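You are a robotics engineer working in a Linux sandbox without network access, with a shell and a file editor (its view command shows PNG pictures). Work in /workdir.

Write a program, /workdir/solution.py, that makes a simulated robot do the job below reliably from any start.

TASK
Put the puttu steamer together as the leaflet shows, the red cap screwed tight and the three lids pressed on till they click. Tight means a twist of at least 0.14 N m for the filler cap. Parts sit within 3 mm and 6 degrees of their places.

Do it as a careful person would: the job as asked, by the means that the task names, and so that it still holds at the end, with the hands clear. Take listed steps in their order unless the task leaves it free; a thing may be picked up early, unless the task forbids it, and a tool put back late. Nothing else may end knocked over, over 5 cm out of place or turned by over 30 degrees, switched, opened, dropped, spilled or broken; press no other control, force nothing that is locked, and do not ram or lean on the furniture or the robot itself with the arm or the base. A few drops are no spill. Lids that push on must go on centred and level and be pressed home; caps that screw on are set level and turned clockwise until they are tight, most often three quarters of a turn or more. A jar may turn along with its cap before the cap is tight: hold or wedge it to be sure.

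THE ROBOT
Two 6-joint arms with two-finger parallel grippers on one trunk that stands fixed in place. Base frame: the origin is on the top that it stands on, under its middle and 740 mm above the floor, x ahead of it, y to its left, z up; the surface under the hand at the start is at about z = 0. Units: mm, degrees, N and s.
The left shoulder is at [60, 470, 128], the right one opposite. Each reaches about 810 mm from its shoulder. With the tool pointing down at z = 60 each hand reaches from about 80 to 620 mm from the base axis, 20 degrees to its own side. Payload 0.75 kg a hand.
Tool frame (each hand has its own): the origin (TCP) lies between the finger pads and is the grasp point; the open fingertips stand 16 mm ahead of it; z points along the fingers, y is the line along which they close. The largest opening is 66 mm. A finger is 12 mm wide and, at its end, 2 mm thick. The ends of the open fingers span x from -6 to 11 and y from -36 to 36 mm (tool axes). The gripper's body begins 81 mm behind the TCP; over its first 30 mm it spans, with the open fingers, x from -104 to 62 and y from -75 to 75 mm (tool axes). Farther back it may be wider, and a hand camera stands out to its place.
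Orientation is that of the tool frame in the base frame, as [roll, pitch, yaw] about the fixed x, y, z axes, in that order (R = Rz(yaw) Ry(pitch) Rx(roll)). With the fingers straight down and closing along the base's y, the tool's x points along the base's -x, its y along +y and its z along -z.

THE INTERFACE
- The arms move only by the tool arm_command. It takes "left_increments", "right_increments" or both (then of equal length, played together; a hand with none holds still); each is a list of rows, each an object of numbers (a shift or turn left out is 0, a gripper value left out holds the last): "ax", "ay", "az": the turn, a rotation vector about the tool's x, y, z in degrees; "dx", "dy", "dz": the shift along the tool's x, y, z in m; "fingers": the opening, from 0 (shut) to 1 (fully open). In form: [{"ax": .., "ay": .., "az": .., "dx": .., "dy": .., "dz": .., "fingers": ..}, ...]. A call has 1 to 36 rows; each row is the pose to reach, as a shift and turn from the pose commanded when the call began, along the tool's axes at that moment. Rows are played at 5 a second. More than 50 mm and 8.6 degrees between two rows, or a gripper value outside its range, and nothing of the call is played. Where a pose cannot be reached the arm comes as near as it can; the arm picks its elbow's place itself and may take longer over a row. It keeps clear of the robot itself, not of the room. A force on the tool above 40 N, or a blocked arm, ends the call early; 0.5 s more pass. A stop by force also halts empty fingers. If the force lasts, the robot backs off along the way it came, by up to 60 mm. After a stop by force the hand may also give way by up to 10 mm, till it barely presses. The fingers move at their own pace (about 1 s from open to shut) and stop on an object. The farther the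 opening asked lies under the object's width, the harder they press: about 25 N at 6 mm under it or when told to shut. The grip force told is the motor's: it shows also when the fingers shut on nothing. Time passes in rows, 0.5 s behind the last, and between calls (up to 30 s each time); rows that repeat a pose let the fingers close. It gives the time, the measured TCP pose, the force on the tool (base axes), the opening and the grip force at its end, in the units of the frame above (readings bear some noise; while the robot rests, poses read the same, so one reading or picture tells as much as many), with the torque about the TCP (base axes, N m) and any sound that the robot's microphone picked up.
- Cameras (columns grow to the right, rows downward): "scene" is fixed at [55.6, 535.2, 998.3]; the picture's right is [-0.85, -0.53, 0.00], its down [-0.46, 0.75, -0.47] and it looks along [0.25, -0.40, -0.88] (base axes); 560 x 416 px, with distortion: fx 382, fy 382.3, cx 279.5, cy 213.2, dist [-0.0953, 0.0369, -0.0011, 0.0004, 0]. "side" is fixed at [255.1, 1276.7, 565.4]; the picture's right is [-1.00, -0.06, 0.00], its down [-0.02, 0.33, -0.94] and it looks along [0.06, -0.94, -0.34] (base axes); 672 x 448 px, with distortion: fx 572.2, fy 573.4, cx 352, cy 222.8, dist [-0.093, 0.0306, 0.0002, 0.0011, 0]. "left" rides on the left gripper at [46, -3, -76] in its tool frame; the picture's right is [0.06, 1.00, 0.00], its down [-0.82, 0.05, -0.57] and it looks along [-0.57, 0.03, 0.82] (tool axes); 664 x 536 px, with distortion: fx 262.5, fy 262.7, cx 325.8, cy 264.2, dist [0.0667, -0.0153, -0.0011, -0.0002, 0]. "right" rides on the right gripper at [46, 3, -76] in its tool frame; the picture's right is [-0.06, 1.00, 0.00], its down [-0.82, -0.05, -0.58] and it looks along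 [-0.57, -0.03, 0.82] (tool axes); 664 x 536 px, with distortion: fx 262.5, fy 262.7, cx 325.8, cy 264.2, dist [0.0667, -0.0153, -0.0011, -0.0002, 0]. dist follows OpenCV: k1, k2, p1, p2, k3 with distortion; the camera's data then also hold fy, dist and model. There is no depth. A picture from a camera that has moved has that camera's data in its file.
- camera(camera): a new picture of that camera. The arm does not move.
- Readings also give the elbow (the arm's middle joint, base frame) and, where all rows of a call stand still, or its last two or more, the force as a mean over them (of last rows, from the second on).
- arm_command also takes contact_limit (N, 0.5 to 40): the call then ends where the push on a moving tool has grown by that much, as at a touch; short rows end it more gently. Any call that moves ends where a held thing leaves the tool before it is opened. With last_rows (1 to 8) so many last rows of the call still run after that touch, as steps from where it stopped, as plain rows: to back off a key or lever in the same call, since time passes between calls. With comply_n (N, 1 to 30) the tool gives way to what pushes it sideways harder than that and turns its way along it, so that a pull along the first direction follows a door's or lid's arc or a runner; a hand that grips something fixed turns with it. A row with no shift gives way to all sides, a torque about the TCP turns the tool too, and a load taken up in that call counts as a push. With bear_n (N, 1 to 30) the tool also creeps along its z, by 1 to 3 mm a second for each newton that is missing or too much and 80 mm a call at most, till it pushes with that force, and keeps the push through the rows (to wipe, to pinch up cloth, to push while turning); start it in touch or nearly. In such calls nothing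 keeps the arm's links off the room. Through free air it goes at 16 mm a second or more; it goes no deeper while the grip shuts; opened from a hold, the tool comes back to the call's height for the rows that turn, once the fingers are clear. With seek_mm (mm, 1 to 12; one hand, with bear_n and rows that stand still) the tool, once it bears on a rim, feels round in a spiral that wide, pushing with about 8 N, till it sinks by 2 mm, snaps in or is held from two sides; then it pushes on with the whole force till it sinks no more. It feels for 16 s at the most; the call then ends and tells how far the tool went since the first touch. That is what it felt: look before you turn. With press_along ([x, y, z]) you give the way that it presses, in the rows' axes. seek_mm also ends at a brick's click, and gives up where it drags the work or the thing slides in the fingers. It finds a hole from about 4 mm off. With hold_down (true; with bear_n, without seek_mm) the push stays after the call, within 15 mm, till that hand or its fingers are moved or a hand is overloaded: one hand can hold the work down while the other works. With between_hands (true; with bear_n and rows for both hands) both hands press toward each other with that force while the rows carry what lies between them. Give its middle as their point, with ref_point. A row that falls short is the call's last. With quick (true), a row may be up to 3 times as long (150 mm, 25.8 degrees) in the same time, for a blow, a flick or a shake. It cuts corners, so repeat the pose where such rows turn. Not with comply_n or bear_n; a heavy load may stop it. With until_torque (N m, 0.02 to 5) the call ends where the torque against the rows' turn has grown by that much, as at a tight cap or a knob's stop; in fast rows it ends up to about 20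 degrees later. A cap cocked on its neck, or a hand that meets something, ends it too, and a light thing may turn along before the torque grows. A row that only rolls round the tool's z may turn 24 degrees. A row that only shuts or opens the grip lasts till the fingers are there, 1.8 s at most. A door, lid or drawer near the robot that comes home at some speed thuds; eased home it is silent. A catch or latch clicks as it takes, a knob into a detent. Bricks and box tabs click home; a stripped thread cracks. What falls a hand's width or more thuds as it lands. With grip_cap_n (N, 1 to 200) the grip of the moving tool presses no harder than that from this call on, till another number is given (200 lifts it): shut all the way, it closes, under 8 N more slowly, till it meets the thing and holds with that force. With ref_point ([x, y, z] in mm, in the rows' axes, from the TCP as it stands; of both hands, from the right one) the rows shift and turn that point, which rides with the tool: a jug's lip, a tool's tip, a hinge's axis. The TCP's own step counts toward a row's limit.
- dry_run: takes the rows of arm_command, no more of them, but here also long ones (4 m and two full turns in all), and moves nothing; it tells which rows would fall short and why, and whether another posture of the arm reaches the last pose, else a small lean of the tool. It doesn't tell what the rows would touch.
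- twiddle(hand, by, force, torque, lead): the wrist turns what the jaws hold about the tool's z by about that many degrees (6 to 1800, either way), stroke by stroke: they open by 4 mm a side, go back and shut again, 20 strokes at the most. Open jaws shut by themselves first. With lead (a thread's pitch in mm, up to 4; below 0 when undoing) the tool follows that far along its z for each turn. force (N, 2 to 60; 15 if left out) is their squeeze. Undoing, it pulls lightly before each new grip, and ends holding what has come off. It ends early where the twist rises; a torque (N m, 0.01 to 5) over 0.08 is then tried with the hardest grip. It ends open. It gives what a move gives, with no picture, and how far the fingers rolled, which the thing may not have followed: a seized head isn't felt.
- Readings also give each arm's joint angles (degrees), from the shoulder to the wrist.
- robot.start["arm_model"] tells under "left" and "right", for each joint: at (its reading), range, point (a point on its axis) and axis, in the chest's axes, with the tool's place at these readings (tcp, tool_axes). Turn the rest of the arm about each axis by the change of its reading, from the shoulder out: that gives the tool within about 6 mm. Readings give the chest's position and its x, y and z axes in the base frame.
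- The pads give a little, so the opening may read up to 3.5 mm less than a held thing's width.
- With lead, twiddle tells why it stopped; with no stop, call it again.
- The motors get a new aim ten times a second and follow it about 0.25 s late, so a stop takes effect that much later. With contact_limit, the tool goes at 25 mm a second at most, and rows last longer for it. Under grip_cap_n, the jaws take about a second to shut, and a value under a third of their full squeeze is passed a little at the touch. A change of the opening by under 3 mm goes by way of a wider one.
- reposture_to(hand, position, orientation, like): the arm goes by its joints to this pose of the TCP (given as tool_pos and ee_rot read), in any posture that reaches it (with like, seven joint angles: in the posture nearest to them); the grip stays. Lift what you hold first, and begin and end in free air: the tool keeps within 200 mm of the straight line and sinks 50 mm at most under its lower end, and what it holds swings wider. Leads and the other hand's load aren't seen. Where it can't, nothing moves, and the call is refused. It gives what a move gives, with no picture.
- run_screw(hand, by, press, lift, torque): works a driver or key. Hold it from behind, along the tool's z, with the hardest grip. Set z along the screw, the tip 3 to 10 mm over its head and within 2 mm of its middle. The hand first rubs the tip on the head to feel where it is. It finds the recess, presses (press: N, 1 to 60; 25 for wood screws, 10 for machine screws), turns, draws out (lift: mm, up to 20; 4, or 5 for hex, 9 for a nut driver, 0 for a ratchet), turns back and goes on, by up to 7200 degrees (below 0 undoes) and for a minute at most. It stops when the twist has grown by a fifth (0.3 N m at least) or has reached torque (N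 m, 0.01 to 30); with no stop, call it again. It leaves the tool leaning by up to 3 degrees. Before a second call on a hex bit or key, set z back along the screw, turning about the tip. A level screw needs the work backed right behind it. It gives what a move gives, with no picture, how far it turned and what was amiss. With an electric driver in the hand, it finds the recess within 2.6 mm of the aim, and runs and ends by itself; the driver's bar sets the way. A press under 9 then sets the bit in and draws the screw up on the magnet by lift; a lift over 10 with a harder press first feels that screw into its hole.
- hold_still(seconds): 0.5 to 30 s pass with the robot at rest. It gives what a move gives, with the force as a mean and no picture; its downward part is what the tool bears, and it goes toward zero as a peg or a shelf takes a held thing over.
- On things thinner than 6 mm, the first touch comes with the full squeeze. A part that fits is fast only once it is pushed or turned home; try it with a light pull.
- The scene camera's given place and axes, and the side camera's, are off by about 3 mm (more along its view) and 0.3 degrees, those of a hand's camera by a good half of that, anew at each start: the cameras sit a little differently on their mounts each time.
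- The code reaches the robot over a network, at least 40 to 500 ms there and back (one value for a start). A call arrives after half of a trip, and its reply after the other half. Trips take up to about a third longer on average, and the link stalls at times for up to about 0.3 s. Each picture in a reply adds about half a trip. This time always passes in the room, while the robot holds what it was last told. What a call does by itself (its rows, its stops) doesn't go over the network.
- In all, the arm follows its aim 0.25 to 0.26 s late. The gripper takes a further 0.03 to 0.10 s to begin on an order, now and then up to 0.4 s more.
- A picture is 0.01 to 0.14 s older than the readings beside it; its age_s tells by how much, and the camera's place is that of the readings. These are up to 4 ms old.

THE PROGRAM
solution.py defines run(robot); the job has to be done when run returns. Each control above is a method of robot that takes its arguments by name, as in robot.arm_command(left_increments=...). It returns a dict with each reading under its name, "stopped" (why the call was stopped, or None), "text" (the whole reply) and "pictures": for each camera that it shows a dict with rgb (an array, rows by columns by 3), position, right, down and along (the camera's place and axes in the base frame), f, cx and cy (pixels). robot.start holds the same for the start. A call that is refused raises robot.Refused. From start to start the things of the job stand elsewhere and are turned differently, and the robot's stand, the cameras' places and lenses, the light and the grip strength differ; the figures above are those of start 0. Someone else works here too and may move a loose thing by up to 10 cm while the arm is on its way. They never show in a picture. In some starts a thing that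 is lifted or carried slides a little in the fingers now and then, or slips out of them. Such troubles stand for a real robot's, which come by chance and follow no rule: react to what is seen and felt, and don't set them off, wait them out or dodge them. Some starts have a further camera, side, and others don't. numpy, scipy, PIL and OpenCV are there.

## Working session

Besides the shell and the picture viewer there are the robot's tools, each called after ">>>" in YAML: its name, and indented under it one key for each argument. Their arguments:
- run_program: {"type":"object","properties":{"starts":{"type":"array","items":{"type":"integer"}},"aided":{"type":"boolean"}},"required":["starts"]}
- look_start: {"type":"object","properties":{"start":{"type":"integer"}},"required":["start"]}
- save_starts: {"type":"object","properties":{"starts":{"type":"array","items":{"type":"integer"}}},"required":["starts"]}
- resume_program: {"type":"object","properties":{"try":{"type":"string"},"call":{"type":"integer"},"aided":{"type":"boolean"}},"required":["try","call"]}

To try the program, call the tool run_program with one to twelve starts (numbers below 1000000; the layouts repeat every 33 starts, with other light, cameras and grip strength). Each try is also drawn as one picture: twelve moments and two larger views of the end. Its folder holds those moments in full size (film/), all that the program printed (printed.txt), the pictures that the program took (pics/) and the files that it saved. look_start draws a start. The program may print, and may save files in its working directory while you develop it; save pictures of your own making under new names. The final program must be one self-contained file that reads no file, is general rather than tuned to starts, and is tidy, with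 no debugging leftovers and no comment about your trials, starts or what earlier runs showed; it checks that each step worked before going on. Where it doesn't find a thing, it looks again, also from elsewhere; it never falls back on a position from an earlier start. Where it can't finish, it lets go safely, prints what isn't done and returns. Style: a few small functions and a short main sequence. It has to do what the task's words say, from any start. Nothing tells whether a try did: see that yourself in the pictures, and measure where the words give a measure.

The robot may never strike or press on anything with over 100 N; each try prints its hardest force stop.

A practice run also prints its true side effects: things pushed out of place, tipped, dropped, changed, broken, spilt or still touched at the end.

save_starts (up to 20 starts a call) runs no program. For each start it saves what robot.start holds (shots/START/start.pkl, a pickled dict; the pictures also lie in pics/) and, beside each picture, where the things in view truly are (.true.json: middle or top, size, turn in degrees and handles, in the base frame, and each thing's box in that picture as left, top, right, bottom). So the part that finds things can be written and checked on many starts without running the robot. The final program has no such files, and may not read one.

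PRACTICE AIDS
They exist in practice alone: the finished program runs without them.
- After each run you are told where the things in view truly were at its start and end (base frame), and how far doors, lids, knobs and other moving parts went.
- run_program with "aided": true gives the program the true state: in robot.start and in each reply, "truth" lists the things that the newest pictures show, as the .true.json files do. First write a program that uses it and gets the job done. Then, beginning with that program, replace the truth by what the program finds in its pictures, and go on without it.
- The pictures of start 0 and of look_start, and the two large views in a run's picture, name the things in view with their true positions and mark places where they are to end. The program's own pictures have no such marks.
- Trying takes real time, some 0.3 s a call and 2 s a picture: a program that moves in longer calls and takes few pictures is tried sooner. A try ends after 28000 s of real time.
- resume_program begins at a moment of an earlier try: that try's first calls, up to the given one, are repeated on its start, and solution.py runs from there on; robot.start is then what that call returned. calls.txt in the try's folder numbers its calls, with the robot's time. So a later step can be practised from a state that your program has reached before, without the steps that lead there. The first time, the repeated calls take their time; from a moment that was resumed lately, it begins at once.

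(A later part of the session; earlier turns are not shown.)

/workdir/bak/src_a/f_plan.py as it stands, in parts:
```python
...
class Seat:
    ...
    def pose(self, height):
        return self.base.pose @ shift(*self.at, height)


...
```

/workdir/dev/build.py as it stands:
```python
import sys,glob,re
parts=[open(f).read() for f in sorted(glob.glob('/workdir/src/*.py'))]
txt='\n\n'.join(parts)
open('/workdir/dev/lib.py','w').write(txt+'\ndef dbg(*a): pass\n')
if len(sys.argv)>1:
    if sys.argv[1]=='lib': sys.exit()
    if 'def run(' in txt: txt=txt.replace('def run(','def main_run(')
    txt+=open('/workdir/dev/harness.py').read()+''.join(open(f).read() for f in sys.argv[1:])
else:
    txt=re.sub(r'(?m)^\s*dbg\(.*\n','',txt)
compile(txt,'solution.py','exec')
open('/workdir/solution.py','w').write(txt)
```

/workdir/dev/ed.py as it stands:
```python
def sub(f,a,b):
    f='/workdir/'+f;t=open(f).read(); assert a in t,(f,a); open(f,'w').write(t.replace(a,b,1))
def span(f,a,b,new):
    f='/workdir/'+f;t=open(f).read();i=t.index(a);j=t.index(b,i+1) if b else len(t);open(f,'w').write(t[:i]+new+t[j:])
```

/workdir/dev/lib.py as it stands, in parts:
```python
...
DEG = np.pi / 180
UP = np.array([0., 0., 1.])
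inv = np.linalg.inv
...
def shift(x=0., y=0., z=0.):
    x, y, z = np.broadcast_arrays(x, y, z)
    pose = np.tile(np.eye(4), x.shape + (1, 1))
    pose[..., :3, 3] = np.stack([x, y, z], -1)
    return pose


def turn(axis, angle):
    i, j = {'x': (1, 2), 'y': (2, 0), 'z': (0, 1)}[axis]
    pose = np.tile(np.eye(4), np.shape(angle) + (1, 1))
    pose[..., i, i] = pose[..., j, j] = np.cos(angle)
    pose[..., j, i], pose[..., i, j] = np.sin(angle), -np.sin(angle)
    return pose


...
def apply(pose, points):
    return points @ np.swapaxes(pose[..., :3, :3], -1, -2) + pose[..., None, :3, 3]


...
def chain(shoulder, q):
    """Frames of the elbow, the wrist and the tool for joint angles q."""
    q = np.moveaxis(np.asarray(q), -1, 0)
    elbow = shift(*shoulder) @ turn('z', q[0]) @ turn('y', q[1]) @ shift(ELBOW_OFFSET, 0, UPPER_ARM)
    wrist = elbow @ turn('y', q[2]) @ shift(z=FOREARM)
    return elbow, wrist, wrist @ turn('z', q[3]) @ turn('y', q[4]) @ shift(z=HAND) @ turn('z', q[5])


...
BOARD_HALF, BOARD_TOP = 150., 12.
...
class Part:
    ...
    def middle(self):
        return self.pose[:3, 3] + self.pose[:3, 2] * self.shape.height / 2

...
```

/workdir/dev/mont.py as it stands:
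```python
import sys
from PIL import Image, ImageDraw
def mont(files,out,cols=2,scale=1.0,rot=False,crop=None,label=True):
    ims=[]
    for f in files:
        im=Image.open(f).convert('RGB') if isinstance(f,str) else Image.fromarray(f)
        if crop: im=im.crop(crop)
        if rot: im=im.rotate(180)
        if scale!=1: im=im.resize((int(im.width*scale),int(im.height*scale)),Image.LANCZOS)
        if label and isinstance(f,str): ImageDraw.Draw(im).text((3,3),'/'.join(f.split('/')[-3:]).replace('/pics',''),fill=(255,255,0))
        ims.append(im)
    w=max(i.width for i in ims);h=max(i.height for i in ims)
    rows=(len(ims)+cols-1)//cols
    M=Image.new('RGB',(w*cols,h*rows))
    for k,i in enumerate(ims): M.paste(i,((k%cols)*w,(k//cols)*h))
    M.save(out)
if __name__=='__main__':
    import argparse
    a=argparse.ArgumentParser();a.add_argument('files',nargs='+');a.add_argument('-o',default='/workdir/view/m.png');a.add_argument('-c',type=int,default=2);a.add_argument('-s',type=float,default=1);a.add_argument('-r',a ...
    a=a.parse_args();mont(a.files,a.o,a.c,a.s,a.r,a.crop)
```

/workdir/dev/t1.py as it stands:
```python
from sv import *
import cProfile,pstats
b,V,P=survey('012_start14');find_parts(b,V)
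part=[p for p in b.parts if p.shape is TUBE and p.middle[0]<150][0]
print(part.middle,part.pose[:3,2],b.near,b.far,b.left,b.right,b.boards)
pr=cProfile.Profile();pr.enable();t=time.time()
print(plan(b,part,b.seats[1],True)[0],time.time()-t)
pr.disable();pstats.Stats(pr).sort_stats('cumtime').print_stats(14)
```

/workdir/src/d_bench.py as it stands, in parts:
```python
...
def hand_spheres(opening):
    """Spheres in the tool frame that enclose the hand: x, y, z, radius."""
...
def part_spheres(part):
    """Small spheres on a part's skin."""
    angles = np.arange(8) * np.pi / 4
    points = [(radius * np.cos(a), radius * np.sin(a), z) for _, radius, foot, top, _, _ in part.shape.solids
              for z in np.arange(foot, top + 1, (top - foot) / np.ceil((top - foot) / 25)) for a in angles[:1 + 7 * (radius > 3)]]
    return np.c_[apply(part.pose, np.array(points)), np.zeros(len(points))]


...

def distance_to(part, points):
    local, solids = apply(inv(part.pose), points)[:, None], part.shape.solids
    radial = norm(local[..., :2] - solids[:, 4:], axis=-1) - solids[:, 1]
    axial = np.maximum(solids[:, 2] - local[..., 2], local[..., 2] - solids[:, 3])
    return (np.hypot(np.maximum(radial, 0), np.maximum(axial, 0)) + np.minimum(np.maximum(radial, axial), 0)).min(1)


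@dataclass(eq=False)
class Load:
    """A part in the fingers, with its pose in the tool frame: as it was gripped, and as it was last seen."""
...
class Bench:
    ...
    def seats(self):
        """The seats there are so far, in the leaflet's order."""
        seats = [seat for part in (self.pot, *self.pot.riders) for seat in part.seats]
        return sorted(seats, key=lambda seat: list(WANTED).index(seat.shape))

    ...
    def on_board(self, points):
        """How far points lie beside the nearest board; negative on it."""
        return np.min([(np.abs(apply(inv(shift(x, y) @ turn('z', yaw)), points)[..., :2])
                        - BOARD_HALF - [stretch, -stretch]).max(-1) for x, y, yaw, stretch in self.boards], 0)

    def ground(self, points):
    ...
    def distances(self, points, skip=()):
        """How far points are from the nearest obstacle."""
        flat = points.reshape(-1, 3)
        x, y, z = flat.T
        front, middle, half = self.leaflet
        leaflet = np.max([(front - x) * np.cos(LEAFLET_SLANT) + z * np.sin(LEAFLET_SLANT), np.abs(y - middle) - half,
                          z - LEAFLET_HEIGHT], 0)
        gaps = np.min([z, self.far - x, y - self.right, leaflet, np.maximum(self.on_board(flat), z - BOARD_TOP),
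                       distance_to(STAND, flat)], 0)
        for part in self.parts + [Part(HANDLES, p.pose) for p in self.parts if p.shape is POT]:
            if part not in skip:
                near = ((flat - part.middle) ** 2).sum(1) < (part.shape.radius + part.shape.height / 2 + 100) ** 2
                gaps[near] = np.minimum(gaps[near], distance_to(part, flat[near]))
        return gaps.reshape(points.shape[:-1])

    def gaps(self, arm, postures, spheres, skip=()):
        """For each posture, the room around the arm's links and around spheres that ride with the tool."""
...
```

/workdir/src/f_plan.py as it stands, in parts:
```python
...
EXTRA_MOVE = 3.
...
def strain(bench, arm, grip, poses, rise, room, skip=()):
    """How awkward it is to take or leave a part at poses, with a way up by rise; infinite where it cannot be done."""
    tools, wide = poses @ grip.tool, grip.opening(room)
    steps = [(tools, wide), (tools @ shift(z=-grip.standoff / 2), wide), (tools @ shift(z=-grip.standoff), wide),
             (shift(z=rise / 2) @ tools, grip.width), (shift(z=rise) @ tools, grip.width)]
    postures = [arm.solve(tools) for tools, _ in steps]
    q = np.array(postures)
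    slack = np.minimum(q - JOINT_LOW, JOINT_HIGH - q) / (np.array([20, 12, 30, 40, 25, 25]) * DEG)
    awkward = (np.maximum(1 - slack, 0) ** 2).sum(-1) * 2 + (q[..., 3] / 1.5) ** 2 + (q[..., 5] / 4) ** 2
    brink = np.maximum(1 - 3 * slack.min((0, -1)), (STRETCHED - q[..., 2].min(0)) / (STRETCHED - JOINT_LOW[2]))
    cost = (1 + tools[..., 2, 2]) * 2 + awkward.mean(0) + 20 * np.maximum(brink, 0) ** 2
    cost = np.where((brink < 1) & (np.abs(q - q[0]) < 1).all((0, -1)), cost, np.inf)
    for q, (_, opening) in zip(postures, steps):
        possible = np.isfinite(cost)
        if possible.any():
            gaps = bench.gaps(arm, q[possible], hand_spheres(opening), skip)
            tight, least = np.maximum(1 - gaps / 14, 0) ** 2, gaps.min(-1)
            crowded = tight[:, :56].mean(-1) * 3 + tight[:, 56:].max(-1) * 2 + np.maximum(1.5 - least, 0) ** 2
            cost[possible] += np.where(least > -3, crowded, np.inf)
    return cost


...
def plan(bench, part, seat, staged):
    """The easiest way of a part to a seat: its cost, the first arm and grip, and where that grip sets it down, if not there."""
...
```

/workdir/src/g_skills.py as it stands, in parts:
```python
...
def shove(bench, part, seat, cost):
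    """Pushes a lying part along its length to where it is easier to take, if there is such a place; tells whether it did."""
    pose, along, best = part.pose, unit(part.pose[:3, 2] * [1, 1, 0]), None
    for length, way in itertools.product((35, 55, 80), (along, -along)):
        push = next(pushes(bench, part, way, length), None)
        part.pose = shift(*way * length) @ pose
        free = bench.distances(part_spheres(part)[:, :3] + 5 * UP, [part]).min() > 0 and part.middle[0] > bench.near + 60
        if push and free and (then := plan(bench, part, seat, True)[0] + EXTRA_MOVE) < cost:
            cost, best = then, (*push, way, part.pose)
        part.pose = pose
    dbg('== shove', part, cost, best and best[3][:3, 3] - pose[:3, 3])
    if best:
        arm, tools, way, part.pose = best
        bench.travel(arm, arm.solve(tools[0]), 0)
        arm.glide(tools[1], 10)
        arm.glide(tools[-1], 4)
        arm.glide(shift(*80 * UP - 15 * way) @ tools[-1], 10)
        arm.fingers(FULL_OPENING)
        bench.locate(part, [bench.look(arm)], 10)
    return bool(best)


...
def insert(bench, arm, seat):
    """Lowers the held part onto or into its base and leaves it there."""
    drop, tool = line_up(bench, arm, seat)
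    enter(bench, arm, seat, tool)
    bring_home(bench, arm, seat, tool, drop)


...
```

```bash
cd /workdir/dev && sed -i 's/^import cProfile,pstats/import cProfile,pstats;lib.dbg=lambda *a:None/' t1.py && python3 t1.py 2>&1 | cut -c1-150 | head -30; tail -25 off.py | cut -c1-200
```

```text
[ 95.49 335.47  27.73] [-1.   -0.   -0.01] -51.0 750.0 709.0 -593.0 [[ 374.26  357.02    1.57   -4.95]
 [ 375.77 -244.42    1.57   -4.92]]
inf 14.000687599182129
         1805335 function calls in 14.000 seconds

   Ordered by: cumulative time
   List reduced from 155 to 14 due to restriction <14>

   ncalls  tottime  percall  cumtime  percall filename:lineno(function)
        1    0.005    0.005   14.000   14.000 /workdir/dev/lib.py:1101(plan)
      300    0.151    0.001   13.903    0.046 /workdir/dev/lib.py:1034(strain)
      956    0.046    0.000   13.193    0.014 /workdir/dev/lib.py:804(gaps)
      200    0.012    0.000   12.784    0.064 /workdir/dev/lib.py:1061(taking)
     1011    1.099    0.001    9.302    0.009 /workdir/dev/lib.py:789(distances)
    17090    4.319    0.000    8.870    0.001 /workdir/dev/lib.py:663(distance_to)
    61903    5.989    0.000    5.989    0.000 {method 'reduce' of 'numpy.ufunc' objects}
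    14454    0.007    0.000    1.623    0.000 {method 'sum' of 'numpy.ndarray' objects}
    19052    0.009    0.000    1.439    0.000 {method 'min' of 'numpy.ndarray' objects}
      100    0.002    0.000    1.139    0.011 /workdir/dev/lib.py:1067(fitting)
     1205    0.182    0.000    0.976    0.001 /workdir/dev/lib.py:759(on_board)


            if f['call']==call and kind in(None,f['kind']):
                v,p,o=s.item(f);im=crop(v,[p],o,size,raw=raw);cv2.putText(im,'%d %s %.2f'%(call,f['kind'],f['score']),(3,14),0,.45,(255,255,0));out.append(im)
        return out
COL=[(220,0,0),(0,150,0),(0,0,220),(200,130,0),(150,0,150),(0,150,150),(90,90,90),(255,100,150)]
def plot(sets,title='',size=300,line=False):
    im=np.full((size,size,3),255,np.uint8);A=np.concatenate([np.c_[x,y] for x,y in sets]);A=A[np.isfinite(A).all(1)]
    lo,hi=np.percentile(A,.5,0),np.percentile(A,99.5,0);lo,hi=lo-.05*(hi-lo)-1e-9,hi+.05*(hi-lo)
    f=lambda p:np.int32(np.clip((np.nan_to_num(p)-lo)/(hi-lo)*[size,-size]+[0,size],-5,size+5))
    o=f(np.zeros(2));cv2.line(im,(int(o[0]),0),(int(o[0]),size),(200,)*3);cv2.line(im,(0,int(o[1])),(size,int(o[1])),(200,)*3)
    for k,(x,y) in enumerate(sets):
        P=f(np.c_[x,y])
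        if line: cv2.polylines(im,[P],False,COL[k%8])
        for p in P: cv2.circle(im,tuple(map(int,p)),1,COL[k%8],-1)
    cv2.putText(im,'%s x%.2f..%.2f'%(title,lo[0],hi[0]),(2,12),0,.4,(0,0,0));cv2.putText(im,'y%.2f..%.2f'%(lo[1],hi[1]),(2,26),0,.4,(0,0,0));cv2.rectangle(im,(0,0),(size-1,size-1),(0,0,0))
    return im
def state(run,call):
    class U(pickle.Unpickler):
        def persistent_load(s,i): return SHAPES[i[6:]] if i.startswith('shape') else None
    return U(open('/workdir/runs/%s/state_%d.pkl'%(run,call),'rb')).load()
def fmt(x):
    if isinstance(x,Part): return '%s@%s t%.0f'%(x.shape.name,x.middle.round(),x.tilt/DEG)
    if isinstance(x,np.ndarray): return str(x.round(1))
    if isinstance(x,float): return '%.2f'%x
    return str(x)
lib.dbg=lambda *a:print(*map(fmt,a))
```

```bash
cd /workdir && python3 - <<'E'
import sys;sys.path.insert(0,'dev')
from ed import *
span('src/d_bench.py','def distance_to','@dataclass(eq=False)\nclass Load','''def distance_to(part, points):
    x, y, z = np.float32(inv(part.pose)[:3, :3] @ (points - part.pose[:3, 3]).T)
    _, radius, foot, top, at_x, at_y = np.float32(part.shape.solids.T[..., None])
    radial, axial = np.sqrt((x - at_x) ** 2 + (y - at_y) ** 2) - radius, np.maximum(foot - z, z - top)
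    outside = np.sqrt(np.maximum(radial, 0) ** 2 + np.maximum(axial, 0) ** 2)
    return (outside + np.minimum(np.maximum(radial, axial), 0)).min(0)


''')
sub('src/f_plan.py','''    cost = np.where((brink < 1) & (np.abs(q - q[0]) < 1).all((0, -1)), cost, np.inf)
''','''    above_table = apply(tools, hand_spheres(wide)[:, :3])[..., 2].min(-1) > -3
    cost = np.where((brink < 1) & (np.abs(q - q[0]) < 1).all((0, -1)) & above_table, cost, np.inf)
''')
sub('src/g_skills.py','''        free = bench.distances(part_spheres(part)[:, :3] + 5 * UP, [part]).min() > 0 and part.middle[0] > bench.near + 60
        if push and free and (then := plan(bench, part, seat, True)[0] + EXTRA_MOVE) < cost:''','''        skin = part_spheres(part)[:, :3]
        free = bench.distances(skin + 5 * UP, [part]).min() > 0 and skin[:, 0].min() > bench.near + 20
        if push and free and (then := plan(bench, part, seat, True)[0] + EXTRA_MOVE + length / 30) < cost:''')
E
python3 dev/build.py lib; cd dev; cat >> t1.py <<'E'
def tr(arm,q,o=None): print('travel',arm.side,q/DEG,chain(arm.base,q)[2][:3,3]);raise StopIteration
b.travel=tr;t=time.time();lib.dbg=lambda *a:print(*map(fmt,a))
pl=lib.plan
def pp(*a): r=pl(*a);print(a[1].middle,r[0]);return r
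lib.plan=pp
try: shove(b,part,b.seats[1],np.inf)
except StopIteration: print(time.time()-t)
E
python3 t1.py 2>&1 | cut -c1-150 | head -40
```

```text
[ 95.49 335.47  27.73] [-1.   -0.   -0.01] -51.0 750.0 709.0 -593.0 [[ 374.26  357.02    1.57   -4.95]
 [ 375.77 -244.42    1.57   -4.92]]
inf 5.63010048866272
         1558839 function calls in 5.629 seconds

   Ordered by: cumulative time
   List reduced from 155 to 14 due to restriction <14>

   ncalls  tottime  percall  cumtime  percall filename:lineno(function)
        1    0.005    0.005    5.630    5.630 /workdir/dev/lib.py:1103(plan)
      300    0.150    0.001    5.535    0.018 /workdir/dev/lib.py:1035(strain)
      200    0.010    0.000    4.803    0.024 /workdir/dev/lib.py:1063(taking)
      948    0.039    0.000    4.654    0.005 /workdir/dev/lib.py:805(gaps)
     1003    0.861    0.001    3.843    0.004 /workdir/dev/lib.py:790(distances)
    44801    1.945    0.000    1.945    0.000 {method 'reduce' of 'numpy.ufunc' objects}
    14342    0.007    0.000    1.309    0.000 {method 'sum' of 'numpy.ndarray' objects}
    16954    0.927    0.000    1.133    0.000 /workdir/dev/lib.py:663(distance_to)
     1197    0.146    0.000    0.798    0.001 /workdir/dev/lib.py:760(on_board)
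      100    0.002    0.000    0.753    0.008 /workdir/dev/lib.py:1069(fitting)
     3342    0.002    0.000    0.442    0.000 {method 'max' of 'numpy.ndarray' objects}
     1896    0.055    0.000    0.364    0.000 /workdir/dev/lib.py:94(chain)


[ 60.49 335.47  27.73] inf
[130.49 335.47  27.73] 26.118241493574594
[ 40.49 335.47  27.73] inf
[150.49 335.47  27.73] 7.471151322718967
== shove tube@[ 95. 335.  28.] t90 12.30 [55.  0.  0.]
travel left [-107.67  -18.49  138.6    -6.07   79.07  -15.51] [ -6.91 329.99  95.04]
21.26203227043152
```

```bash
cd /workdir && python3 - <<'E'
import sys;sys.path.insert(0,'dev')
from ed import *
sub('src/d_bench.py','''                near = ((flat - part.middle) ** 2).sum(1) < (part.shape.radius + part.shape.height / 2 + 100) ** 2
''','''                at, reach = part.middle, part.shape.radius + part.shape.height / 2 + 100
                near = np.flatnonzero((x - at[0]) ** 2 + (y - at[1]) ** 2 + (z - at[2]) ** 2 < reach ** 2)
''')
sub('src/d_bench.py','''        return np.min([(np.abs(apply(inv(shift(x, y) @ turn('z', yaw)), points)[..., :2])
                        - BOARD_HALF - [stretch, -stretch]).max(-1) for x, y, yaw, stretch in self.boards], 0)
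''','''        gaps = []
        for x, y, yaw, stretch in self.boards:
            local = np.abs(apply(inv(shift(x, y) @ turn('z', yaw)), points))
            gaps.append(np.maximum(local[..., 0] - stretch, local[..., 1] + stretch) - BOARD_HALF)
        return np.min(gaps, 0)
''')
E
python3 dev/build.py lib; cd dev; python3 t1.py 2>&1 | cut -c1-150 | grep -v '  0\.' | head -20; cd ..; cp -r src bak/src_run016; python3 dev/build.py dev/none.py
```

```text
[ 95.49 335.47  27.73] [-1.   -0.   -0.01] -51.0 750.0 709.0 -593.0 [[ 374.26  357.02    1.57   -4.95]
 [ 375.77 -244.42    1.57   -4.92]]
inf 3.716052770614624
         1680429 function calls in 3.715 seconds

   Ordered by: cumulative time
   List reduced from 162 to 14 due to restriction <14>

   ncalls  tottime  percall  cumtime  percall filename:lineno(function)


[ 60.49 335.47  27.73] inf
[130.49 335.47  27.73] 26.118241493574594
[ 40.49 335.47  27.73] inf
[150.49 335.47  27.73] 7.471151322718967
travel left [-107.67  -18.49  138.6    -6.07   79.07  -15.51] [ -6.91 329.99  95.04]
12.957456827163696
```

>>> run_program:
  starts: [47,57,58,30,31,34,35,36,37,38,40,42]
  aided: true

```text
start 47: the program ran to its end; ended at 3136 s after 1297 calls; force stops 0; side effects: none; picture: runs/016_start47/film.png
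truly, at the start (base frame, mm): puttu steamer middle [344.0, 55.0, 50.0], turned -88.0 degrees; puttu tube middle [552.0, 653.0, 28.0], turned -5.0 degrees; stemmed sieve middle [509.0, 3.0, 44.0], turned 2.0 degrees; coir grip middle [407.0, 511.0, 29.0], turned -29.0 degrees; puttu tube middle [94.0, 335.0, 28.0], turned -88.0 degrees; stemmed sieve middle [188.0, -67.0, 44.0], turned 133.0 degrees; coir grip middle [275.0, 453.0, 32.0], turned -38.0 degrees; puttu tube middle [320.0, 257.0, 75.0], turned -47.0 degrees; stemmed sieve middle [173.0, -192.0, 44.0], turned -126.0 degrees; coir grip middle [174.0, 76.0, 20.0], turned 85.0 degrees; filler cap middle [176.0, -277.0, 10.0], turned -117.0 degrees; vented lid middle [480.0, -298.0, 28.0], turned 28.0 degrees; vented lid middle [371.0, -419.0, 16.0], turned -5.0 degrees; vented lid middle [384.0, -291.0, 28.0], turned 108.0 degrees; tube board middle [372.0, 355.0, 6.0], turned -90.0 degrees; sieve board middle [372.0, -245.0, 6.0], turned -90.0 degrees
truly, at the end (base frame, mm): puttu steamer middle [344.0, 55.0, 50.0], turned -89.0 degrees; puttu tube middle [395.0, 56.0, 145.0], turned -93.0 degrees; stemmed sieve middle [319.0, 8.0, 144.0], turned -1.0 degrees; coir grip middle [396.0, 56.0, 138.0], turned 155.0 degrees; puttu tube middle [317.0, 99.0, 145.0], turned -21.0 degrees; stemmed sieve middle [317.0, 98.0, 144.0], turned 148.0 degrees; coir grip middle [275.0, 453.0, 32.0], turned -38.0 degrees; puttu tube middle [319.0, 9.0, 145.0], turned -64.0 degrees; stemmed sieve middle [396.0, 55.0, 144.0], turned -95.0 degrees; coir grip middle [319.0, 9.0, 138.0], turned 73.0 degrees; filler cap middle [344.0, 55.0, 92.0], turned 117.0 degrees; vented lid middle [480.0, -298.0, 28.0], turned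 28.0 degrees; vented lid middle [371.0, -419.0, 16.0], turned -5.0 degrees; vented lid middle [384.0, -291.0, 28.0], turned 108.0 degrees; tube board middle [372.0, 355.0, 6.0], turned -90.0 degrees; sieve board middle [372.0, -245.0, 6.0], turned -90.0 degrees
Looking again: the coir grip was missed
Looking again: the coir grip is not to be seen in its place
Looking again: the coir grip is not where it was
Looking again: the coir grip is not where it was
Looking again: the coir grip is not where it was
Looking again: the coir grip is not where it was
Looking again: the coir grip is not where it was
Looking again: the coir grip is not where it was
Looking again: the coir grip is not where it was
Looking again: the coir grip is not where it was
Looking again: the coir grip is not where it was
Looking again: the coir grip is not where it was
Looking again: the coir grip is not where it was
Looking again: the coir grip is not where it was
Looking again: the coir grip is not where it was
Looking again: the coir grip is not where it was
Looking again: the coir grip is not where it was
Looking again: the coir grip is not where it was
Looking again: the coir grip is not where it was
Looking again: the coir grip is not where it was
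Not done: 2 x coir grip, 3 x lid

start 57: the program ran to its end; ended at 1848 s after 873 calls; force stops 1, the hardest at 40 N; side effects: none; picture: runs/016_start57/film.png
truly, at the start (base frame, mm): puttu steamer middle [322.0, 55.0, 50.0], turned -90.0 degrees; puttu tube middle [624.0, 364.0, 28.0], turned -100.0 degrees; stemmed sieve middle [83.0, -254.0, 13.0], turned 84.0 degrees; coir grip middle [222.0, 456.0, 32.0], turned -29.0 degrees; puttu tube middle [412.0, 253.0, 75.0], turned 104.0 degrees; stemmed sieve middle [236.0, -461.0, 13.0], turned -45.0 degrees; coir grip middle [281.0, 302.0, 32.0], turned -144.0 degrees; puttu tube middle [314.0, 417.0, 75.0], turned 59.0 degrees; stemmed sieve middle [376.0, -235.0, 56.0], turned 156.0 degrees; coir grip middle [419.0, 533.0, 20.0], turned 82.0 degrees; filler cap middle [117.0, -181.0, 10.0], turned 165.0 degrees; vented lid middle [269.0, -122.0, 28.0], turned -95.0 degrees; vented lid middle [415.0, -147.0, 28.0], turned -3.0 degrees; vented lid middle [357.0, -432.0, 16.0], turned -104.0 degrees; tube board middle [322.0, 355.0, 6.0], turned -90.0 degrees; sieve board middle [322.0, -245.0, 6.0], turned -90.0 degrees
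truly, at the end (base frame, mm): puttu steamer middle [320.0, 56.0, 50.0], turned -91.0 degrees; puttu tube middle [295.0, 102.0, 145.0], turned -57.0 degrees; stemmed sieve middle [371.0, 55.0, 144.0], turned 116.0 degrees; coir grip middle [295.0, 103.0, 138.0], turned 62.0 degrees; puttu tube middle [293.0, 12.0, 145.0], turned 75.0 degrees; stemmed sieve middle [292.0, 12.0, 144.0], turned -149.0 degrees; coir grip middle [371.0, 54.0, 138.0], turned 130.0 degrees; puttu tube middle [372.0, 55.0, 145.0], turned 18.0 degrees; stemmed sieve middle [295.0, 103.0, 144.0], turned -144.0 degrees; coir grip middle [292.0, 13.0, 138.0], turned 29.0 degrees; filler cap middle [320.0, 56.0, 92.0], turned 125.0 degrees; vented lid middle [295.0, 102.0, 211.0], turned -88.0 degrees; vented lid middle [372.0, 55.0, 211.0], turned -93.0 degrees; vented lid middle [293.0, 12.0, 211.0], turned -101.0 degrees; tube board middle [322.0, 355.0, 6.0], turned -90.0 degrees; sieve board middle [322.0, -245.0, 6.0], turned -90.0 degrees
Looking again: stopped in row 18 (right hand): the held thing left the tool; the commanded pose is now the measured one
Looking again: stopped in row 8 (left hand): the force on the tool passed its limit at 40 N (the readings are from after the stop); the commanded pose is now the measured one
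Looking again: a pose lies out of reach
Looking again: the coir grip is not to be seen in its place
Looking again: a pose lies out of reach
The steamer is put together.

start 58: the program ran to its end; ended at 1199 s after 607 calls; force stops 0; side effects: none; picture: runs/016_start58/film.png
truly, at the start (base frame, mm): puttu steamer middle [369.0, -33.0, 50.0], turned -5.0 degrees; puttu tube middle [652.0, 383.0, 27.0], turned -86.0 degrees; stemmed sieve middle [572.0, -558.0, 13.0], turned 36.0 degrees; coir grip middle [322.0, 378.0, 32.0], turned 163.0 degrees; puttu tube middle [495.0, 241.0, 75.0], turned -50.0 degrees; stemmed sieve middle [599.0, -358.0, 13.0], turned 103.0 degrees; coir grip middle [226.0, 401.0, 29.0], turned 57.0 degrees; puttu tube middle [179.0, 73.0, 63.0], turned -93.0 degrees; stemmed sieve middle [259.0, -332.0, 56.0], turned -30.0 degrees; coir grip middle [188.0, 210.0, 28.0], turned 104.0 degrees; filler cap middle [197.0, -421.0, 10.0], turned 109.0 degrees; vented lid middle [332.0, -444.0, 28.0], turned 89.0 degrees; vented lid middle [374.0, -190.0, 25.0], turned -107.0 degrees; vented lid middle [272.0, -249.0, 28.0], turned 74.0 degrees; tube board middle [361.0, 257.0, 6.0], turned -90.0 degrees; steamer leaflet middle [642.0, -45.0, 133.0], turned -90.0 degrees
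truly, at the end (base frame, mm): puttu steamer middle [366.0, -37.0, 50.0], turned -6.0 degrees; puttu tube middle [371.0, 15.0, 145.0], turned -90.0 degrees; stemmed sieve middle [318.0, -59.0, 144.0], turned -136.0 degrees; coir grip middle [318.0, -58.0, 138.0], turned -133.0 degrees; puttu tube middle [408.0, -67.0, 145.0], turned -76.0 degrees; stemmed sieve middle [409.0, -67.0, 144.0], turned -179.0 degrees; coir grip middle [371.0, 16.0, 138.0], turned -123.0 degrees; puttu tube middle [318.0, -58.0, 145.0], turned -118.0 degrees; stemmed sieve middle [371.0, 14.0, 144.0], turned 95.0 degrees; coir grip middle [407.0, -67.0, 138.0], turned 101.0 degrees; filler cap middle [366.0, -37.0, 92.0], turned 129.0 degrees; vented lid middle [318.0, -58.0, 211.0], turned 147.0 degrees; vented lid middle [371.0, 15.0, 211.0], turned -173.0 degrees; vented lid middle [408.0, -67.0, 211.0], turned 58.0 degrees; sieve board middle [372.0, -345.0, 6.0], turned -90.0 degrees; tube board middle [361.0, 257.0, 6.0], turned -90.0 degrees
The steamer is put together.

start 30: the program ran to its end; ended at 1154 s after 571 calls; force stops 0; side effects: none; picture: runs/016_start30/film.png
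truly, at the start (base frame, mm): puttu steamer middle [375.0, -92.0, 50.0], turned -90.0 degrees; puttu tube middle [346.0, 322.0, 75.0], turned -12.0 degrees; stemmed sieve middle [359.0, -480.0, 56.0], turned -83.0 degrees; coir grip middle [233.0, 252.0, 32.0], turned 21.0 degrees; puttu tube middle [397.0, 105.0, 75.0], turned 93.0 degrees; stemmed sieve middle [276.0, -514.0, 56.0], turned -139.0 degrees; coir grip middle [451.0, 213.0, 32.0], turned 98.0 degrees; puttu tube middle [634.0, 286.0, 28.0], turned 82.0 degrees; stemmed sieve middle [483.0, -495.0, 56.0], turned 86.0 degrees; coir grip middle [173.0, 4.0, 20.0], turned 162.0 degrees; filler cap middle [189.0, -379.0, 10.0], turned 65.0 degrees; vented lid middle [200.0, -111.0, 16.0], turned 8.0 degrees; vented lid middle [222.0, -298.0, 28.0], turned -157.0 degrees; vented lid middle [259.0, -432.0, 28.0], turned 87.0 degrees; tube board middle [340.0, 231.0, 6.0], turned -99.0 degrees; steamer leaflet middle [642.0, -95.0, 133.0], turned -90.0 degrees
truly, at the end (base frame, mm): puttu steamer middle [374.0, -94.0, 50.0], turned -90.0 degrees; puttu tube middle [426.0, -94.0, 145.0], turned 49.0 degrees; stemmed sieve middle [425.0, -94.0, 144.0], turned -43.0 degrees; coir grip middle [347.0, -49.0, 138.0], turned -70.0 degrees; puttu tube middle [348.0, -139.0, 145.0], turned 84.0 degrees; stemmed sieve middle [349.0, -138.0, 144.0], turned -87.0 degrees; coir grip middle [426.0, -94.0, 138.0], turned -23.0 degrees; puttu tube middle [348.0, -49.0, 145.0], turned 40.0 degrees; stemmed sieve middle [347.0, -49.0, 144.0], turned 133.0 degrees; coir grip middle [348.0, -139.0, 138.0], turned 129.0 degrees; filler cap middle [374.0, -94.0, 92.0], turned 142.0 degrees; vented lid middle [426.0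, -94.0, 211.0], turned -24.0 degrees; vented lid middle [348.0, -49.0, 211.0], turned 131.0 degrees; vented lid middle [348.0, -139.0, 211.0], turned 125.0 degrees; sieve board middle [372.0, -395.0, 6.0], turned -90.0 degrees; tube board middle [340.0, 231.0, 6.0], turned -99.0 degrees
Looking again: the coir grip was missed
The steamer is put together.

start 31: the program ran to its end; ended at 1421 s after 612 calls; force stops 0; side effects: none; picture: runs/016_start31/film.png
truly, at the start (base frame, mm): puttu steamer middle [370.0, -45.0, 50.0], turned -93.0 degrees; puttu tube middle [340.0, 361.0, 75.0], turned 67.0 degrees; stemmed sieve middle [556.0, -325.0, 44.0], turned 10.0 degrees; coir grip middle [431.0, 168.0, 32.0], turned -179.0 degrees; puttu tube middle [81.0, 180.0, 27.0], turned 87.0 degrees; stemmed sieve middle [515.0, -561.0, 13.0], turned 0.0 degrees; coir grip middle [537.0, 372.0, 29.0], turned -52.0 degrees; puttu tube middle [519.0, 217.0, 75.0], turned 3.0 degrees; stemmed sieve middle [415.0, -267.0, 56.0], turned 98.0 degrees; coir grip middle [326.0, 194.0, 32.0], turned 178.0 degrees; filler cap middle [227.0, -97.0, 10.0], turned 96.0 degrees; vented lid middle [330.0, -471.0, 28.0], turned 117.0 degrees; vented lid middle [298.0, -362.0, 28.0], turned -123.0 degrees; vented lid middle [208.0, -238.0, 25.0], turned -83.0 degrees; tube board middle [372.0, 255.0, 6.0], turned -90.0 degrees; steamer leaflet middle [645.0, -44.0, 133.0], turned -89.0 degrees
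truly, at the end (base frame, mm): puttu steamer middle [409.0, -83.0, 50.0], turned -96.0 degrees; puttu tube middle [387.0, -36.0, 145.0], turned 31.0 degrees; stemmed sieve middle [387.0, -35.0, 144.0], turned 44.0 degrees; coir grip middle [387.0, -36.0, 138.0], turned 136.0 degrees; puttu tube middle [460.0, -88.0, 145.0], turned -159.0 degrees; stemmed sieve middle [378.0, -126.0, 144.0], turned -144.0 degrees; coir grip middle [461.0, -88.0, 138.0], turned -112.0 degrees; puttu tube middle [378.0, -126.0, 145.0], turned -58.0 degrees; stemmed sieve middle [460.0, -89.0, 144.0], turned 105.0 degrees; coir grip middle [379.0, -126.0, 138.0], turned -159.0 degrees; filler cap middle [409.0, -83.0, 92.0], turned 106.0 degrees; vented lid middle [460.0, -88.0, 211.0], turned 81.0 degrees; vented lid middle [378.0, -126.0, 211.0], turned -98.0 degrees; vented lid middle [387.0, -36.0, 211.0], turned 165.0 degrees; sieve board middle [372.0, -345.0, 6.0], turned -90.0 degrees; tube board middle [372.0, 255.0, 6.0], turned -90.0 degrees
Looking again: the pot is not where it was
The steamer is put together.

start 34: the program ran to its end; ended at 948 s after 466 calls; force stops 0; side effects: none; picture: runs/016_start34/film.png
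truly, at the start (base frame, mm): puttu steamer middle [367.0, -94.0, 50.0], turned -93.0 degrees; puttu tube middle [448.0, 111.0, 75.0], turned -127.0 degrees; stemmed sieve middle [488.0, -525.0, 56.0], turned -42.0 degrees; coir grip middle [264.0, 215.0, 32.0], turned -5.0 degrees; puttu tube middle [468.0, 290.0, 75.0], turned 63.0 degrees; stemmed sieve middle [333.0, -470.0, 56.0], turned -175.0 degrees; coir grip middle [386.0, 385.0, 20.0], turned 81.0 degrees; puttu tube middle [367.0, 198.0, 75.0], turned -91.0 degrees; stemmed sieve middle [341.0, -559.0, 44.0], turned -42.0 degrees; coir grip middle [178.0, 50.0, 20.0], turned -131.0 degrees; filler cap middle [221.0, -317.0, 22.0], turned 11.0 degrees; vented lid middle [218.0, -396.0, 28.0], turned 146.0 degrees; vented lid middle [417.0, -422.0, 28.0], turned 78.0 degrees; vented lid middle [200.0, -219.0, 16.0], turned 109.0 degrees; tube board middle [372.0, 205.0, 6.0], turned -90.0 degrees; sieve board middle [371.0, -392.0, 6.0], turned -90.0 degrees
truly, at the end (base frame, mm): puttu steamer middle [366.0, -96.0, 50.0], turned -93.0 degrees; puttu tube middle [337.0, -140.0, 145.0], turned -122.0 degrees; stemmed sieve middle [342.0, -51.0, 144.0], turned 27.0 degrees; coir grip middle [418.0, -101.0, 138.0], turned 72.0 degrees; puttu tube middle [343.0, -51.0, 145.0], turned 19.0 degrees; stemmed sieve middle [337.0, -139.0, 144.0], turned -126.0 degrees; coir grip middle [343.0, -51.0, 138.0], turned 86.0 degrees; puttu tube middle [418.0, -100.0, 145.0], turned -86.0 degrees; stemmed sieve middle [419.0, -100.0, 144.0], turned 20.0 degrees; coir grip middle [336.0, -140.0, 138.0], turned -155.0 degrees; filler cap middle [366.0, -96.0, 92.0], turned 2.0 degrees; vented lid middle [337.0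, -140.0, 211.0], turned -96.0 degrees; vented lid middle [343.0, -51.0, 211.0], turned 123.0 degrees; vented lid middle [418.0, -100.0, 211.0], turned 94.0 degrees; sieve board middle [371.0, -392.0, 6.0], turned -90.0 degrees; tube board middle [372.0, 205.0, 6.0], turned -90.0 degrees
The steamer is put together.

start 35: the program ran to its end; ended at 1207 s after 627 calls; force stops 0; side effects: none; picture: runs/016_start35/film.png
truly, at the start (base frame, mm): puttu steamer middle [397.0, 52.0, 50.0], turned -90.0 degrees; puttu tube middle [434.0, 253.0, 75.0], turned -45.0 degrees; stemmed sieve middle [469.0, -119.0, 56.0], turned -84.0 degrees; coir grip middle [319.0, 334.0, 32.0], turned 162.0 degrees; puttu tube middle [141.0, 69.0, 28.0], turned -33.0 degrees; stemmed sieve middle [610.0, -264.0, 13.0], turned 97.0 degrees; coir grip middle [472.0, 430.0, 32.0], turned -11.0 degrees; puttu tube middle [213.0, 281.0, 75.0], turned 35.0 degrees; stemmed sieve middle [396.0, -218.0, 56.0], turned 47.0 degrees; coir grip middle [314.0, 532.0, 20.0], turned -147.0 degrees; filler cap middle [229.0, -77.0, 10.0], turned -81.0 degrees; vented lid middle [322.0, -405.0, 23.0], turned -16.0 degrees; vented lid middle [275.0, -160.0, 28.0], turned 8.0 degrees; vented lid middle [170.0, -162.0, 16.0], turned -168.0 degrees; tube board middle [357.0, 349.0, 6.0], turned -90.0 degrees; sieve board middle [372.0, -245.0, 6.0], turned -90.0 degrees
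truly, at the end (base frame, mm): puttu steamer middle [388.0, 55.0, 50.0], turned -95.0 degrees; puttu tube middle [440.0, 51.0, 145.0], turned -58.0 degrees; stemmed sieve middle [358.0, 12.0, 144.0], turned -88.0 degrees; coir grip middle [440.0, 51.0, 138.0], turned 53.0 degrees; puttu tube middle [366.0, 103.0, 145.0], turned 0.0 degrees; stemmed sieve middle [439.0, 52.0, 144.0], turned -107.0 degrees; coir grip middle [358.0, 13.0, 138.0], turned -75.0 degrees; puttu tube middle [358.0, 13.0, 145.0], turned 22.0 degrees; stemmed sieve middle [366.0, 103.0, 144.0], turned 116.0 degrees; coir grip middle [366.0, 103.0, 138.0], turned 101.0 degrees; filler cap middle [388.0, 55.0, 92.0], turned -70.0 degrees; vented lid middle [440.0, 51.0, 211.0], turned 137.0 degrees; vented lid middle [358.0, 13.0, 211.0], turned 25.0 degrees; vented lid middle [366.0, 103.0, 211.0], turned -142.0 degrees; tube board middle [357.0, 349.0, 6.0], turned -90.0 degrees; sieve board middle [372.0, -245.0, 6.0], turned -90.0 degrees
Looking again: the lid was missed
The steamer is put together.

start 36: the program ran to its end; ended at 1000 s after 509 calls; force stops 0; side effects: none; picture: runs/016_start36/film.png
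truly, at the start (base frame, mm): puttu steamer middle [322.0, -45.0, 50.0], turned -90.0 degrees; puttu tube middle [438.0, 543.0, 28.0], turned -58.0 degrees; stemmed sieve middle [390.0, -238.0, 56.0], turned 89.0 degrees; coir grip middle [204.0, 412.0, 29.0], turned 52.0 degrees; puttu tube middle [37.0, 249.0, 28.0], turned 84.0 degrees; stemmed sieve middle [220.0, -238.0, 56.0], turned -149.0 degrees; coir grip middle [157.0, 127.0, 28.0], turned 33.0 degrees; puttu tube middle [402.0, 273.0, 75.0], turned 149.0 degrees; stemmed sieve middle [207.0, -435.0, 56.0], turned -14.0 degrees; coir grip middle [154.0, -41.0, 20.0], turned -176.0 degrees; filler cap middle [171.0, -329.0, 22.0], turned 10.0 degrees; vented lid middle [440.0, -357.0, 28.0], turned -159.0 degrees; vented lid middle [438.0, -466.0, 28.0], turned 96.0 degrees; vented lid middle [305.0, -500.0, 25.0], turned 105.0 degrees; tube board middle [322.0, 255.0, 6.0], turned -90.0 degrees; sieve board middle [322.0, -345.0, 6.0], turned -90.0 degrees
truly, at the end (base frame, mm): puttu steamer middle [322.0, -46.0, 50.0], turned -90.0 degrees; puttu tube middle [296.0, -1.0, 145.0], turned -61.0 degrees; stemmed sieve middle [295.0, 0.0, 144.0], turned 120.0 degrees; coir grip middle [296.0, -1.0, 138.0], turned -151.0 degrees; puttu tube middle [374.0, -47.0, 145.0], turned -76.0 degrees; stemmed sieve middle [374.0, -47.0, 144.0], turned -104.0 degrees; coir grip middle [295.0, -91.0, 138.0], turned -41.0 degrees; puttu tube middle [295.0, -91.0, 145.0], turned 108.0 degrees; stemmed sieve middle [295.0, -92.0, 144.0], turned -93.0 degrees; coir grip middle [374.0, -46.0, 138.0], turned 164.0 degrees; filler cap middle [322.0, -46.0, 92.0], turned -20.0 degrees; vented lid middle [296.0,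 -1.0, 211.0], turned -134.0 degrees; vented lid middle [295.0, -91.0, 211.0], turned 153.0 degrees; vented lid middle [374.0, -47.0, 211.0], turned -105.0 degrees; sieve board middle [322.0, -345.0, 6.0], turned -90.0 degrees; tube board middle [322.0, 255.0, 6.0], turned -90.0 degrees
The steamer is put together.

start 37: the program ran to its end; ended at 1316 s after 563 calls; force stops 0; side effects: none; picture: runs/016_start37/film.png
truly, at the start (base frame, mm): puttu steamer middle [355.0, -28.0, 50.0], turned -95.0 degrees; puttu tube middle [472.0, 367.0, 75.0], turned -85.0 degrees; stemmed sieve middle [451.0, -334.0, 56.0], turned -55.0 degrees; coir grip middle [219.0, 387.0, 32.0], turned 164.0 degrees; puttu tube middle [488.0, 271.0, 75.0], turned 92.0 degrees; stemmed sieve middle [256.0, -454.0, 56.0], turned 27.0 degrees; coir grip middle [163.0, 183.0, 20.0], turned 145.0 degrees; puttu tube middle [285.0, 273.0, 75.0], turned 44.0 degrees; stemmed sieve middle [593.0, -361.0, 13.0], turned 99.0 degrees; coir grip middle [420.0, 459.0, 20.0], turned 21.0 degrees; filler cap middle [227.0, -396.0, 22.0], turned 98.0 degrees; vented lid middle [215.0, -284.0, 28.0], turned -178.0 degrees; vented lid middle [541.0, -442.0, 23.0], turned -100.0 degrees; vented lid middle [417.0, -460.0, 28.0], turned 83.0 degrees; tube board middle [363.0, 281.0, 6.0], turned -91.0 degrees; sieve board middle [362.0, -339.0, 6.0], turned -87.0 degrees
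truly, at the end (base frame, mm): puttu steamer middle [350.0, -35.0, 50.0], turned -97.0 degrees; puttu tube middle [319.0, -77.0, 145.0], turned -145.0 degrees; stemmed sieve middle [329.0, 12.0, 144.0], turned -15.0 degrees; coir grip middle [329.0, 13.0, 138.0], turned 6.0 degrees; puttu tube middle [401.0, -42.0, 145.0], turned 65.0 degrees; stemmed sieve middle [401.0, -42.0, 144.0], turned -28.0 degrees; coir grip middle [319.0, -77.0, 138.0], turned 130.0 degrees; puttu tube middle [329.0, 13.0, 145.0], turned 28.0 degrees; stemmed sieve middle [319.0, -77.0, 144.0], turned -142.0 degrees; coir grip middle [402.0, -42.0, 138.0], turned 43.0 degrees; filler cap middle [350.0, -35.0, 92.0], turned -74.0 degrees; vented lid middle [319.0, -77.0, 211.0], turned -166.0 degrees; vented lid middle [329.0, 13.0, 211.0], turned -44.0 degrees; vented lid middle [401.0, -42.0, 211.0], turned 115.0 degrees; sieve board middle [362.0, -339.0, 6.0], turned -87.0 degrees; tube board middle [363.0, 281.0, 6.0], turned -91.0 degrees
Looking again: a part has slipped from the fingers
The steamer is put together.

start 38: the program ran to its end; ended at 960 s after 476 calls; force stops 0; side effects: none; picture: runs/016_start38/film.png
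truly, at the start (base frame, mm): puttu steamer middle [375.0, -41.0, 50.0], turned -93.0 degrees; puttu tube middle [449.0, 313.0, 75.0], turned -142.0 degrees; stemmed sieve middle [473.0, -535.0, 44.0], turned 177.0 degrees; coir grip middle [357.0, 355.0, 32.0], turned 170.0 degrees; puttu tube middle [73.0, 275.0, 28.0], turned 89.0 degrees; stemmed sieve middle [335.0, -348.0, 56.0], turned 52.0 degrees; coir grip middle [320.0, 177.0, 32.0], turned -9.0 degrees; puttu tube middle [479.0, 211.0, 75.0], turned -133.0 degrees; stemmed sieve middle [420.0, -268.0, 56.0], turned -35.0 degrees; coir grip middle [219.0, 328.0, 32.0], turned 162.0 degrees; filler cap middle [217.0, -30.0, 10.0], turned -61.0 degrees; vented lid middle [514.0, -324.0, 28.0], turned 94.0 degrees; vented lid middle [192.0, -372.0, 22.0], turned 97.0 degrees; vented lid middle [388.0, -528.0, 16.0], turned -49.0 degrees; tube board middle [367.0, 269.0, 6.0], turned -91.0 degrees; steamer leaflet middle [644.0, -67.0, 133.0], turned -91.0 degrees
truly, at the end (base frame, mm): puttu steamer middle [373.0, -55.0, 50.0], turned -97.0 degrees; puttu tube middle [342.0, -96.0, 145.0], turned 172.0 degrees; stemmed sieve middle [424.0, -62.0, 144.0], turned -109.0 degrees; coir grip middle [424.0, -61.0, 138.0], turned 13.0 degrees; puttu tube middle [353.0, -7.0, 145.0], turned 154.0 degrees; stemmed sieve middle [341.0, -97.0, 144.0], turned 82.0 degrees; coir grip middle [341.0, -96.0, 138.0], turned -26.0 degrees; puttu tube middle [425.0, -61.0, 145.0], turned -178.0 degrees; stemmed sieve middle [352.0, -8.0, 144.0], turned 8.0 degrees; coir grip middle [353.0, -7.0, 138.0], turned 26.0 degrees; filler cap middle [373.0, -55.0, 92.0], turned -52.0 degrees; vented lid middle [353.0,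 -7.0, 211.0], turned 141.0 degrees; vented lid middle [342.0, -96.0, 211.0], turned -134.0 degrees; vented lid middle [425.0, -61.0, 211.0], turned -11.0 degrees; sieve board middle [372.0, -345.0, 6.0], turned -90.0 degrees; tube board middle [367.0, 269.0, 6.0], turned -91.0 degrees
The steamer is put together.

start 40: the program ran to its end; ended at 1028 s after 490 calls; force stops 0; side effects: none; picture: runs/016_start40/film.png
truly, at the start (base frame, mm): puttu steamer middle [383.0, -46.0, 50.0], turned -95.0 degrees; puttu tube middle [440.0, 156.0, 75.0], turned -61.0 degrees; stemmed sieve middle [352.0, -243.0, 56.0], turned -13.0 degrees; coir grip middle [546.0, 369.0, 27.0], turned 180.0 degrees; puttu tube middle [518.0, 290.0, 75.0], turned -167.0 degrees; stemmed sieve middle [274.0, -385.0, 56.0], turned -153.0 degrees; coir grip middle [361.0, 326.0, 32.0], turned -143.0 degrees; puttu tube middle [230.0, 52.0, 63.0], turned 87.0 degrees; stemmed sieve middle [347.0, -520.0, 44.0], turned 27.0 degrees; coir grip middle [231.0, 186.0, 32.0], turned 175.0 degrees; filler cap middle [224.0, -118.0, 10.0], turned 69.0 degrees; vented lid middle [370.0, -379.0, 28.0], turned 58.0 degrees; vented lid middle [542.0, -362.0, 22.0], turned 16.0 degrees; vented lid middle [238.0, -257.0, 28.0], turned 153.0 degrees; tube board middle [372.0, 255.0, 6.0], turned -90.0 degrees; sieve board middle [365.0, -354.0, 6.0], turned -92.0 degrees
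truly, at the end (base frame, mm): puttu steamer middle [379.0, -48.0, 50.0], turned -96.0 degrees; puttu tube middle [358.0, -1.0, 145.0], turned -76.0 degrees; stemmed sieve middle [359.0, 0.0, 144.0], turned 28.0 degrees; coir grip middle [431.0, -55.0, 138.0], turned 125.0 degrees; puttu tube middle [431.0, -54.0, 145.0], turned 138.0 degrees; stemmed sieve middle [348.0, -91.0, 144.0], turned 172.0 degrees; coir grip middle [358.0, -1.0, 138.0], turned 162.0 degrees; puttu tube middle [349.0, -91.0, 145.0], turned 72.0 degrees; stemmed sieve middle [432.0, -53.0, 144.0], turned -169.0 degrees; coir grip middle [348.0, -91.0, 138.0], turned 151.0 degrees; filler cap middle [379.0, -48.0, 92.0], turned 47.0 degrees; vented lid middle [431.0, -54.0, 211.0], turned 33.0 degrees; vented lid middle [358.0, -1.0, 211.0], turned 61.0 degrees; vented lid middle [349.0, -91.0, 211.0], turned 159.0 degrees; sieve board middle [365.0, -354.0, 6.0], turned -92.0 degrees; tube board middle [372.0, 255.0, 6.0], turned -90.0 degrees
The steamer is put together.

start 42: the program ran to its end; ended at 900 s after 477 calls; force stops 0; side effects: none; picture: runs/016_start42/film.png
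truly, at the start (base frame, mm): puttu steamer middle [315.0, -88.0, 50.0], turned -91.0 degrees; puttu tube middle [357.0, 395.0, 63.0], turned -1.0 degrees; stemmed sieve middle [301.0, -307.0, 56.0], turned 7.0 degrees; coir grip middle [236.0, 389.0, 20.0], turned 38.0 degrees; puttu tube middle [380.0, 286.0, 75.0], turned -41.0 degrees; stemmed sieve middle [391.0, -578.0, 44.0], turned -131.0 degrees; coir grip middle [318.0, 179.0, 32.0], turned -95.0 degrees; puttu tube middle [139.0, 81.0, 63.0], turned -135.0 degrees; stemmed sieve middle [399.0, -347.0, 56.0], turned 112.0 degrees; coir grip middle [487.0, 199.0, 29.0], turned -17.0 degrees; filler cap middle [176.0, -327.0, 22.0], turned -4.0 degrees; vented lid middle [116.0, -133.0, 16.0], turned -143.0 degrees; vented lid middle [204.0, -430.0, 28.0], turned 81.0 degrees; vented lid middle [490.0, -496.0, 24.0], turned 4.0 degrees; tube board middle [322.0, 205.0, 6.0], turned -90.0 degrees; steamer leaflet middle [592.0, -95.0, 133.0], turned -90.0 degrees
truly, at the end (base frame, mm): puttu steamer middle [311.0, -94.0, 50.0], turned -91.0 degrees; puttu tube middle [286.0, -49.0, 145.0], turned -61.0 degrees; stemmed sieve middle [284.0, -139.0, 144.0], turned 24.0 degrees; coir grip middle [286.0, -48.0, 138.0], turned -125.0 degrees; puttu tube middle [363.0, -95.0, 145.0], turned -61.0 degrees; stemmed sieve middle [285.0, -48.0, 144.0], turned -54.0 degrees; coir grip middle [285.0, -138.0, 138.0], turned -85.0 degrees; puttu tube middle [285.0, -138.0, 145.0], turned -155.0 degrees; stemmed sieve middle [364.0, -94.0, 144.0], turned 144.0 degrees; coir grip middle [362.0, -95.0, 138.0], turned -62.0 degrees; filler cap middle [311.0, -94.0, 92.0], turned -37.0 degrees; vented lid middle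 [363.0, -95.0, 211.0], turned -174.0 degrees; vented lid middle [285.0, -138.0, 211.0], turned 20.0 degrees; vented lid middle [286.0, -49.0, 211.0], turned 64.0 degrees; sieve board middle [322.0, -395.0, 6.0], turned -90.0 degrees; tube board middle [322.0, 205.0, 6.0], turned -90.0 degrees
The steamer is put together.
```

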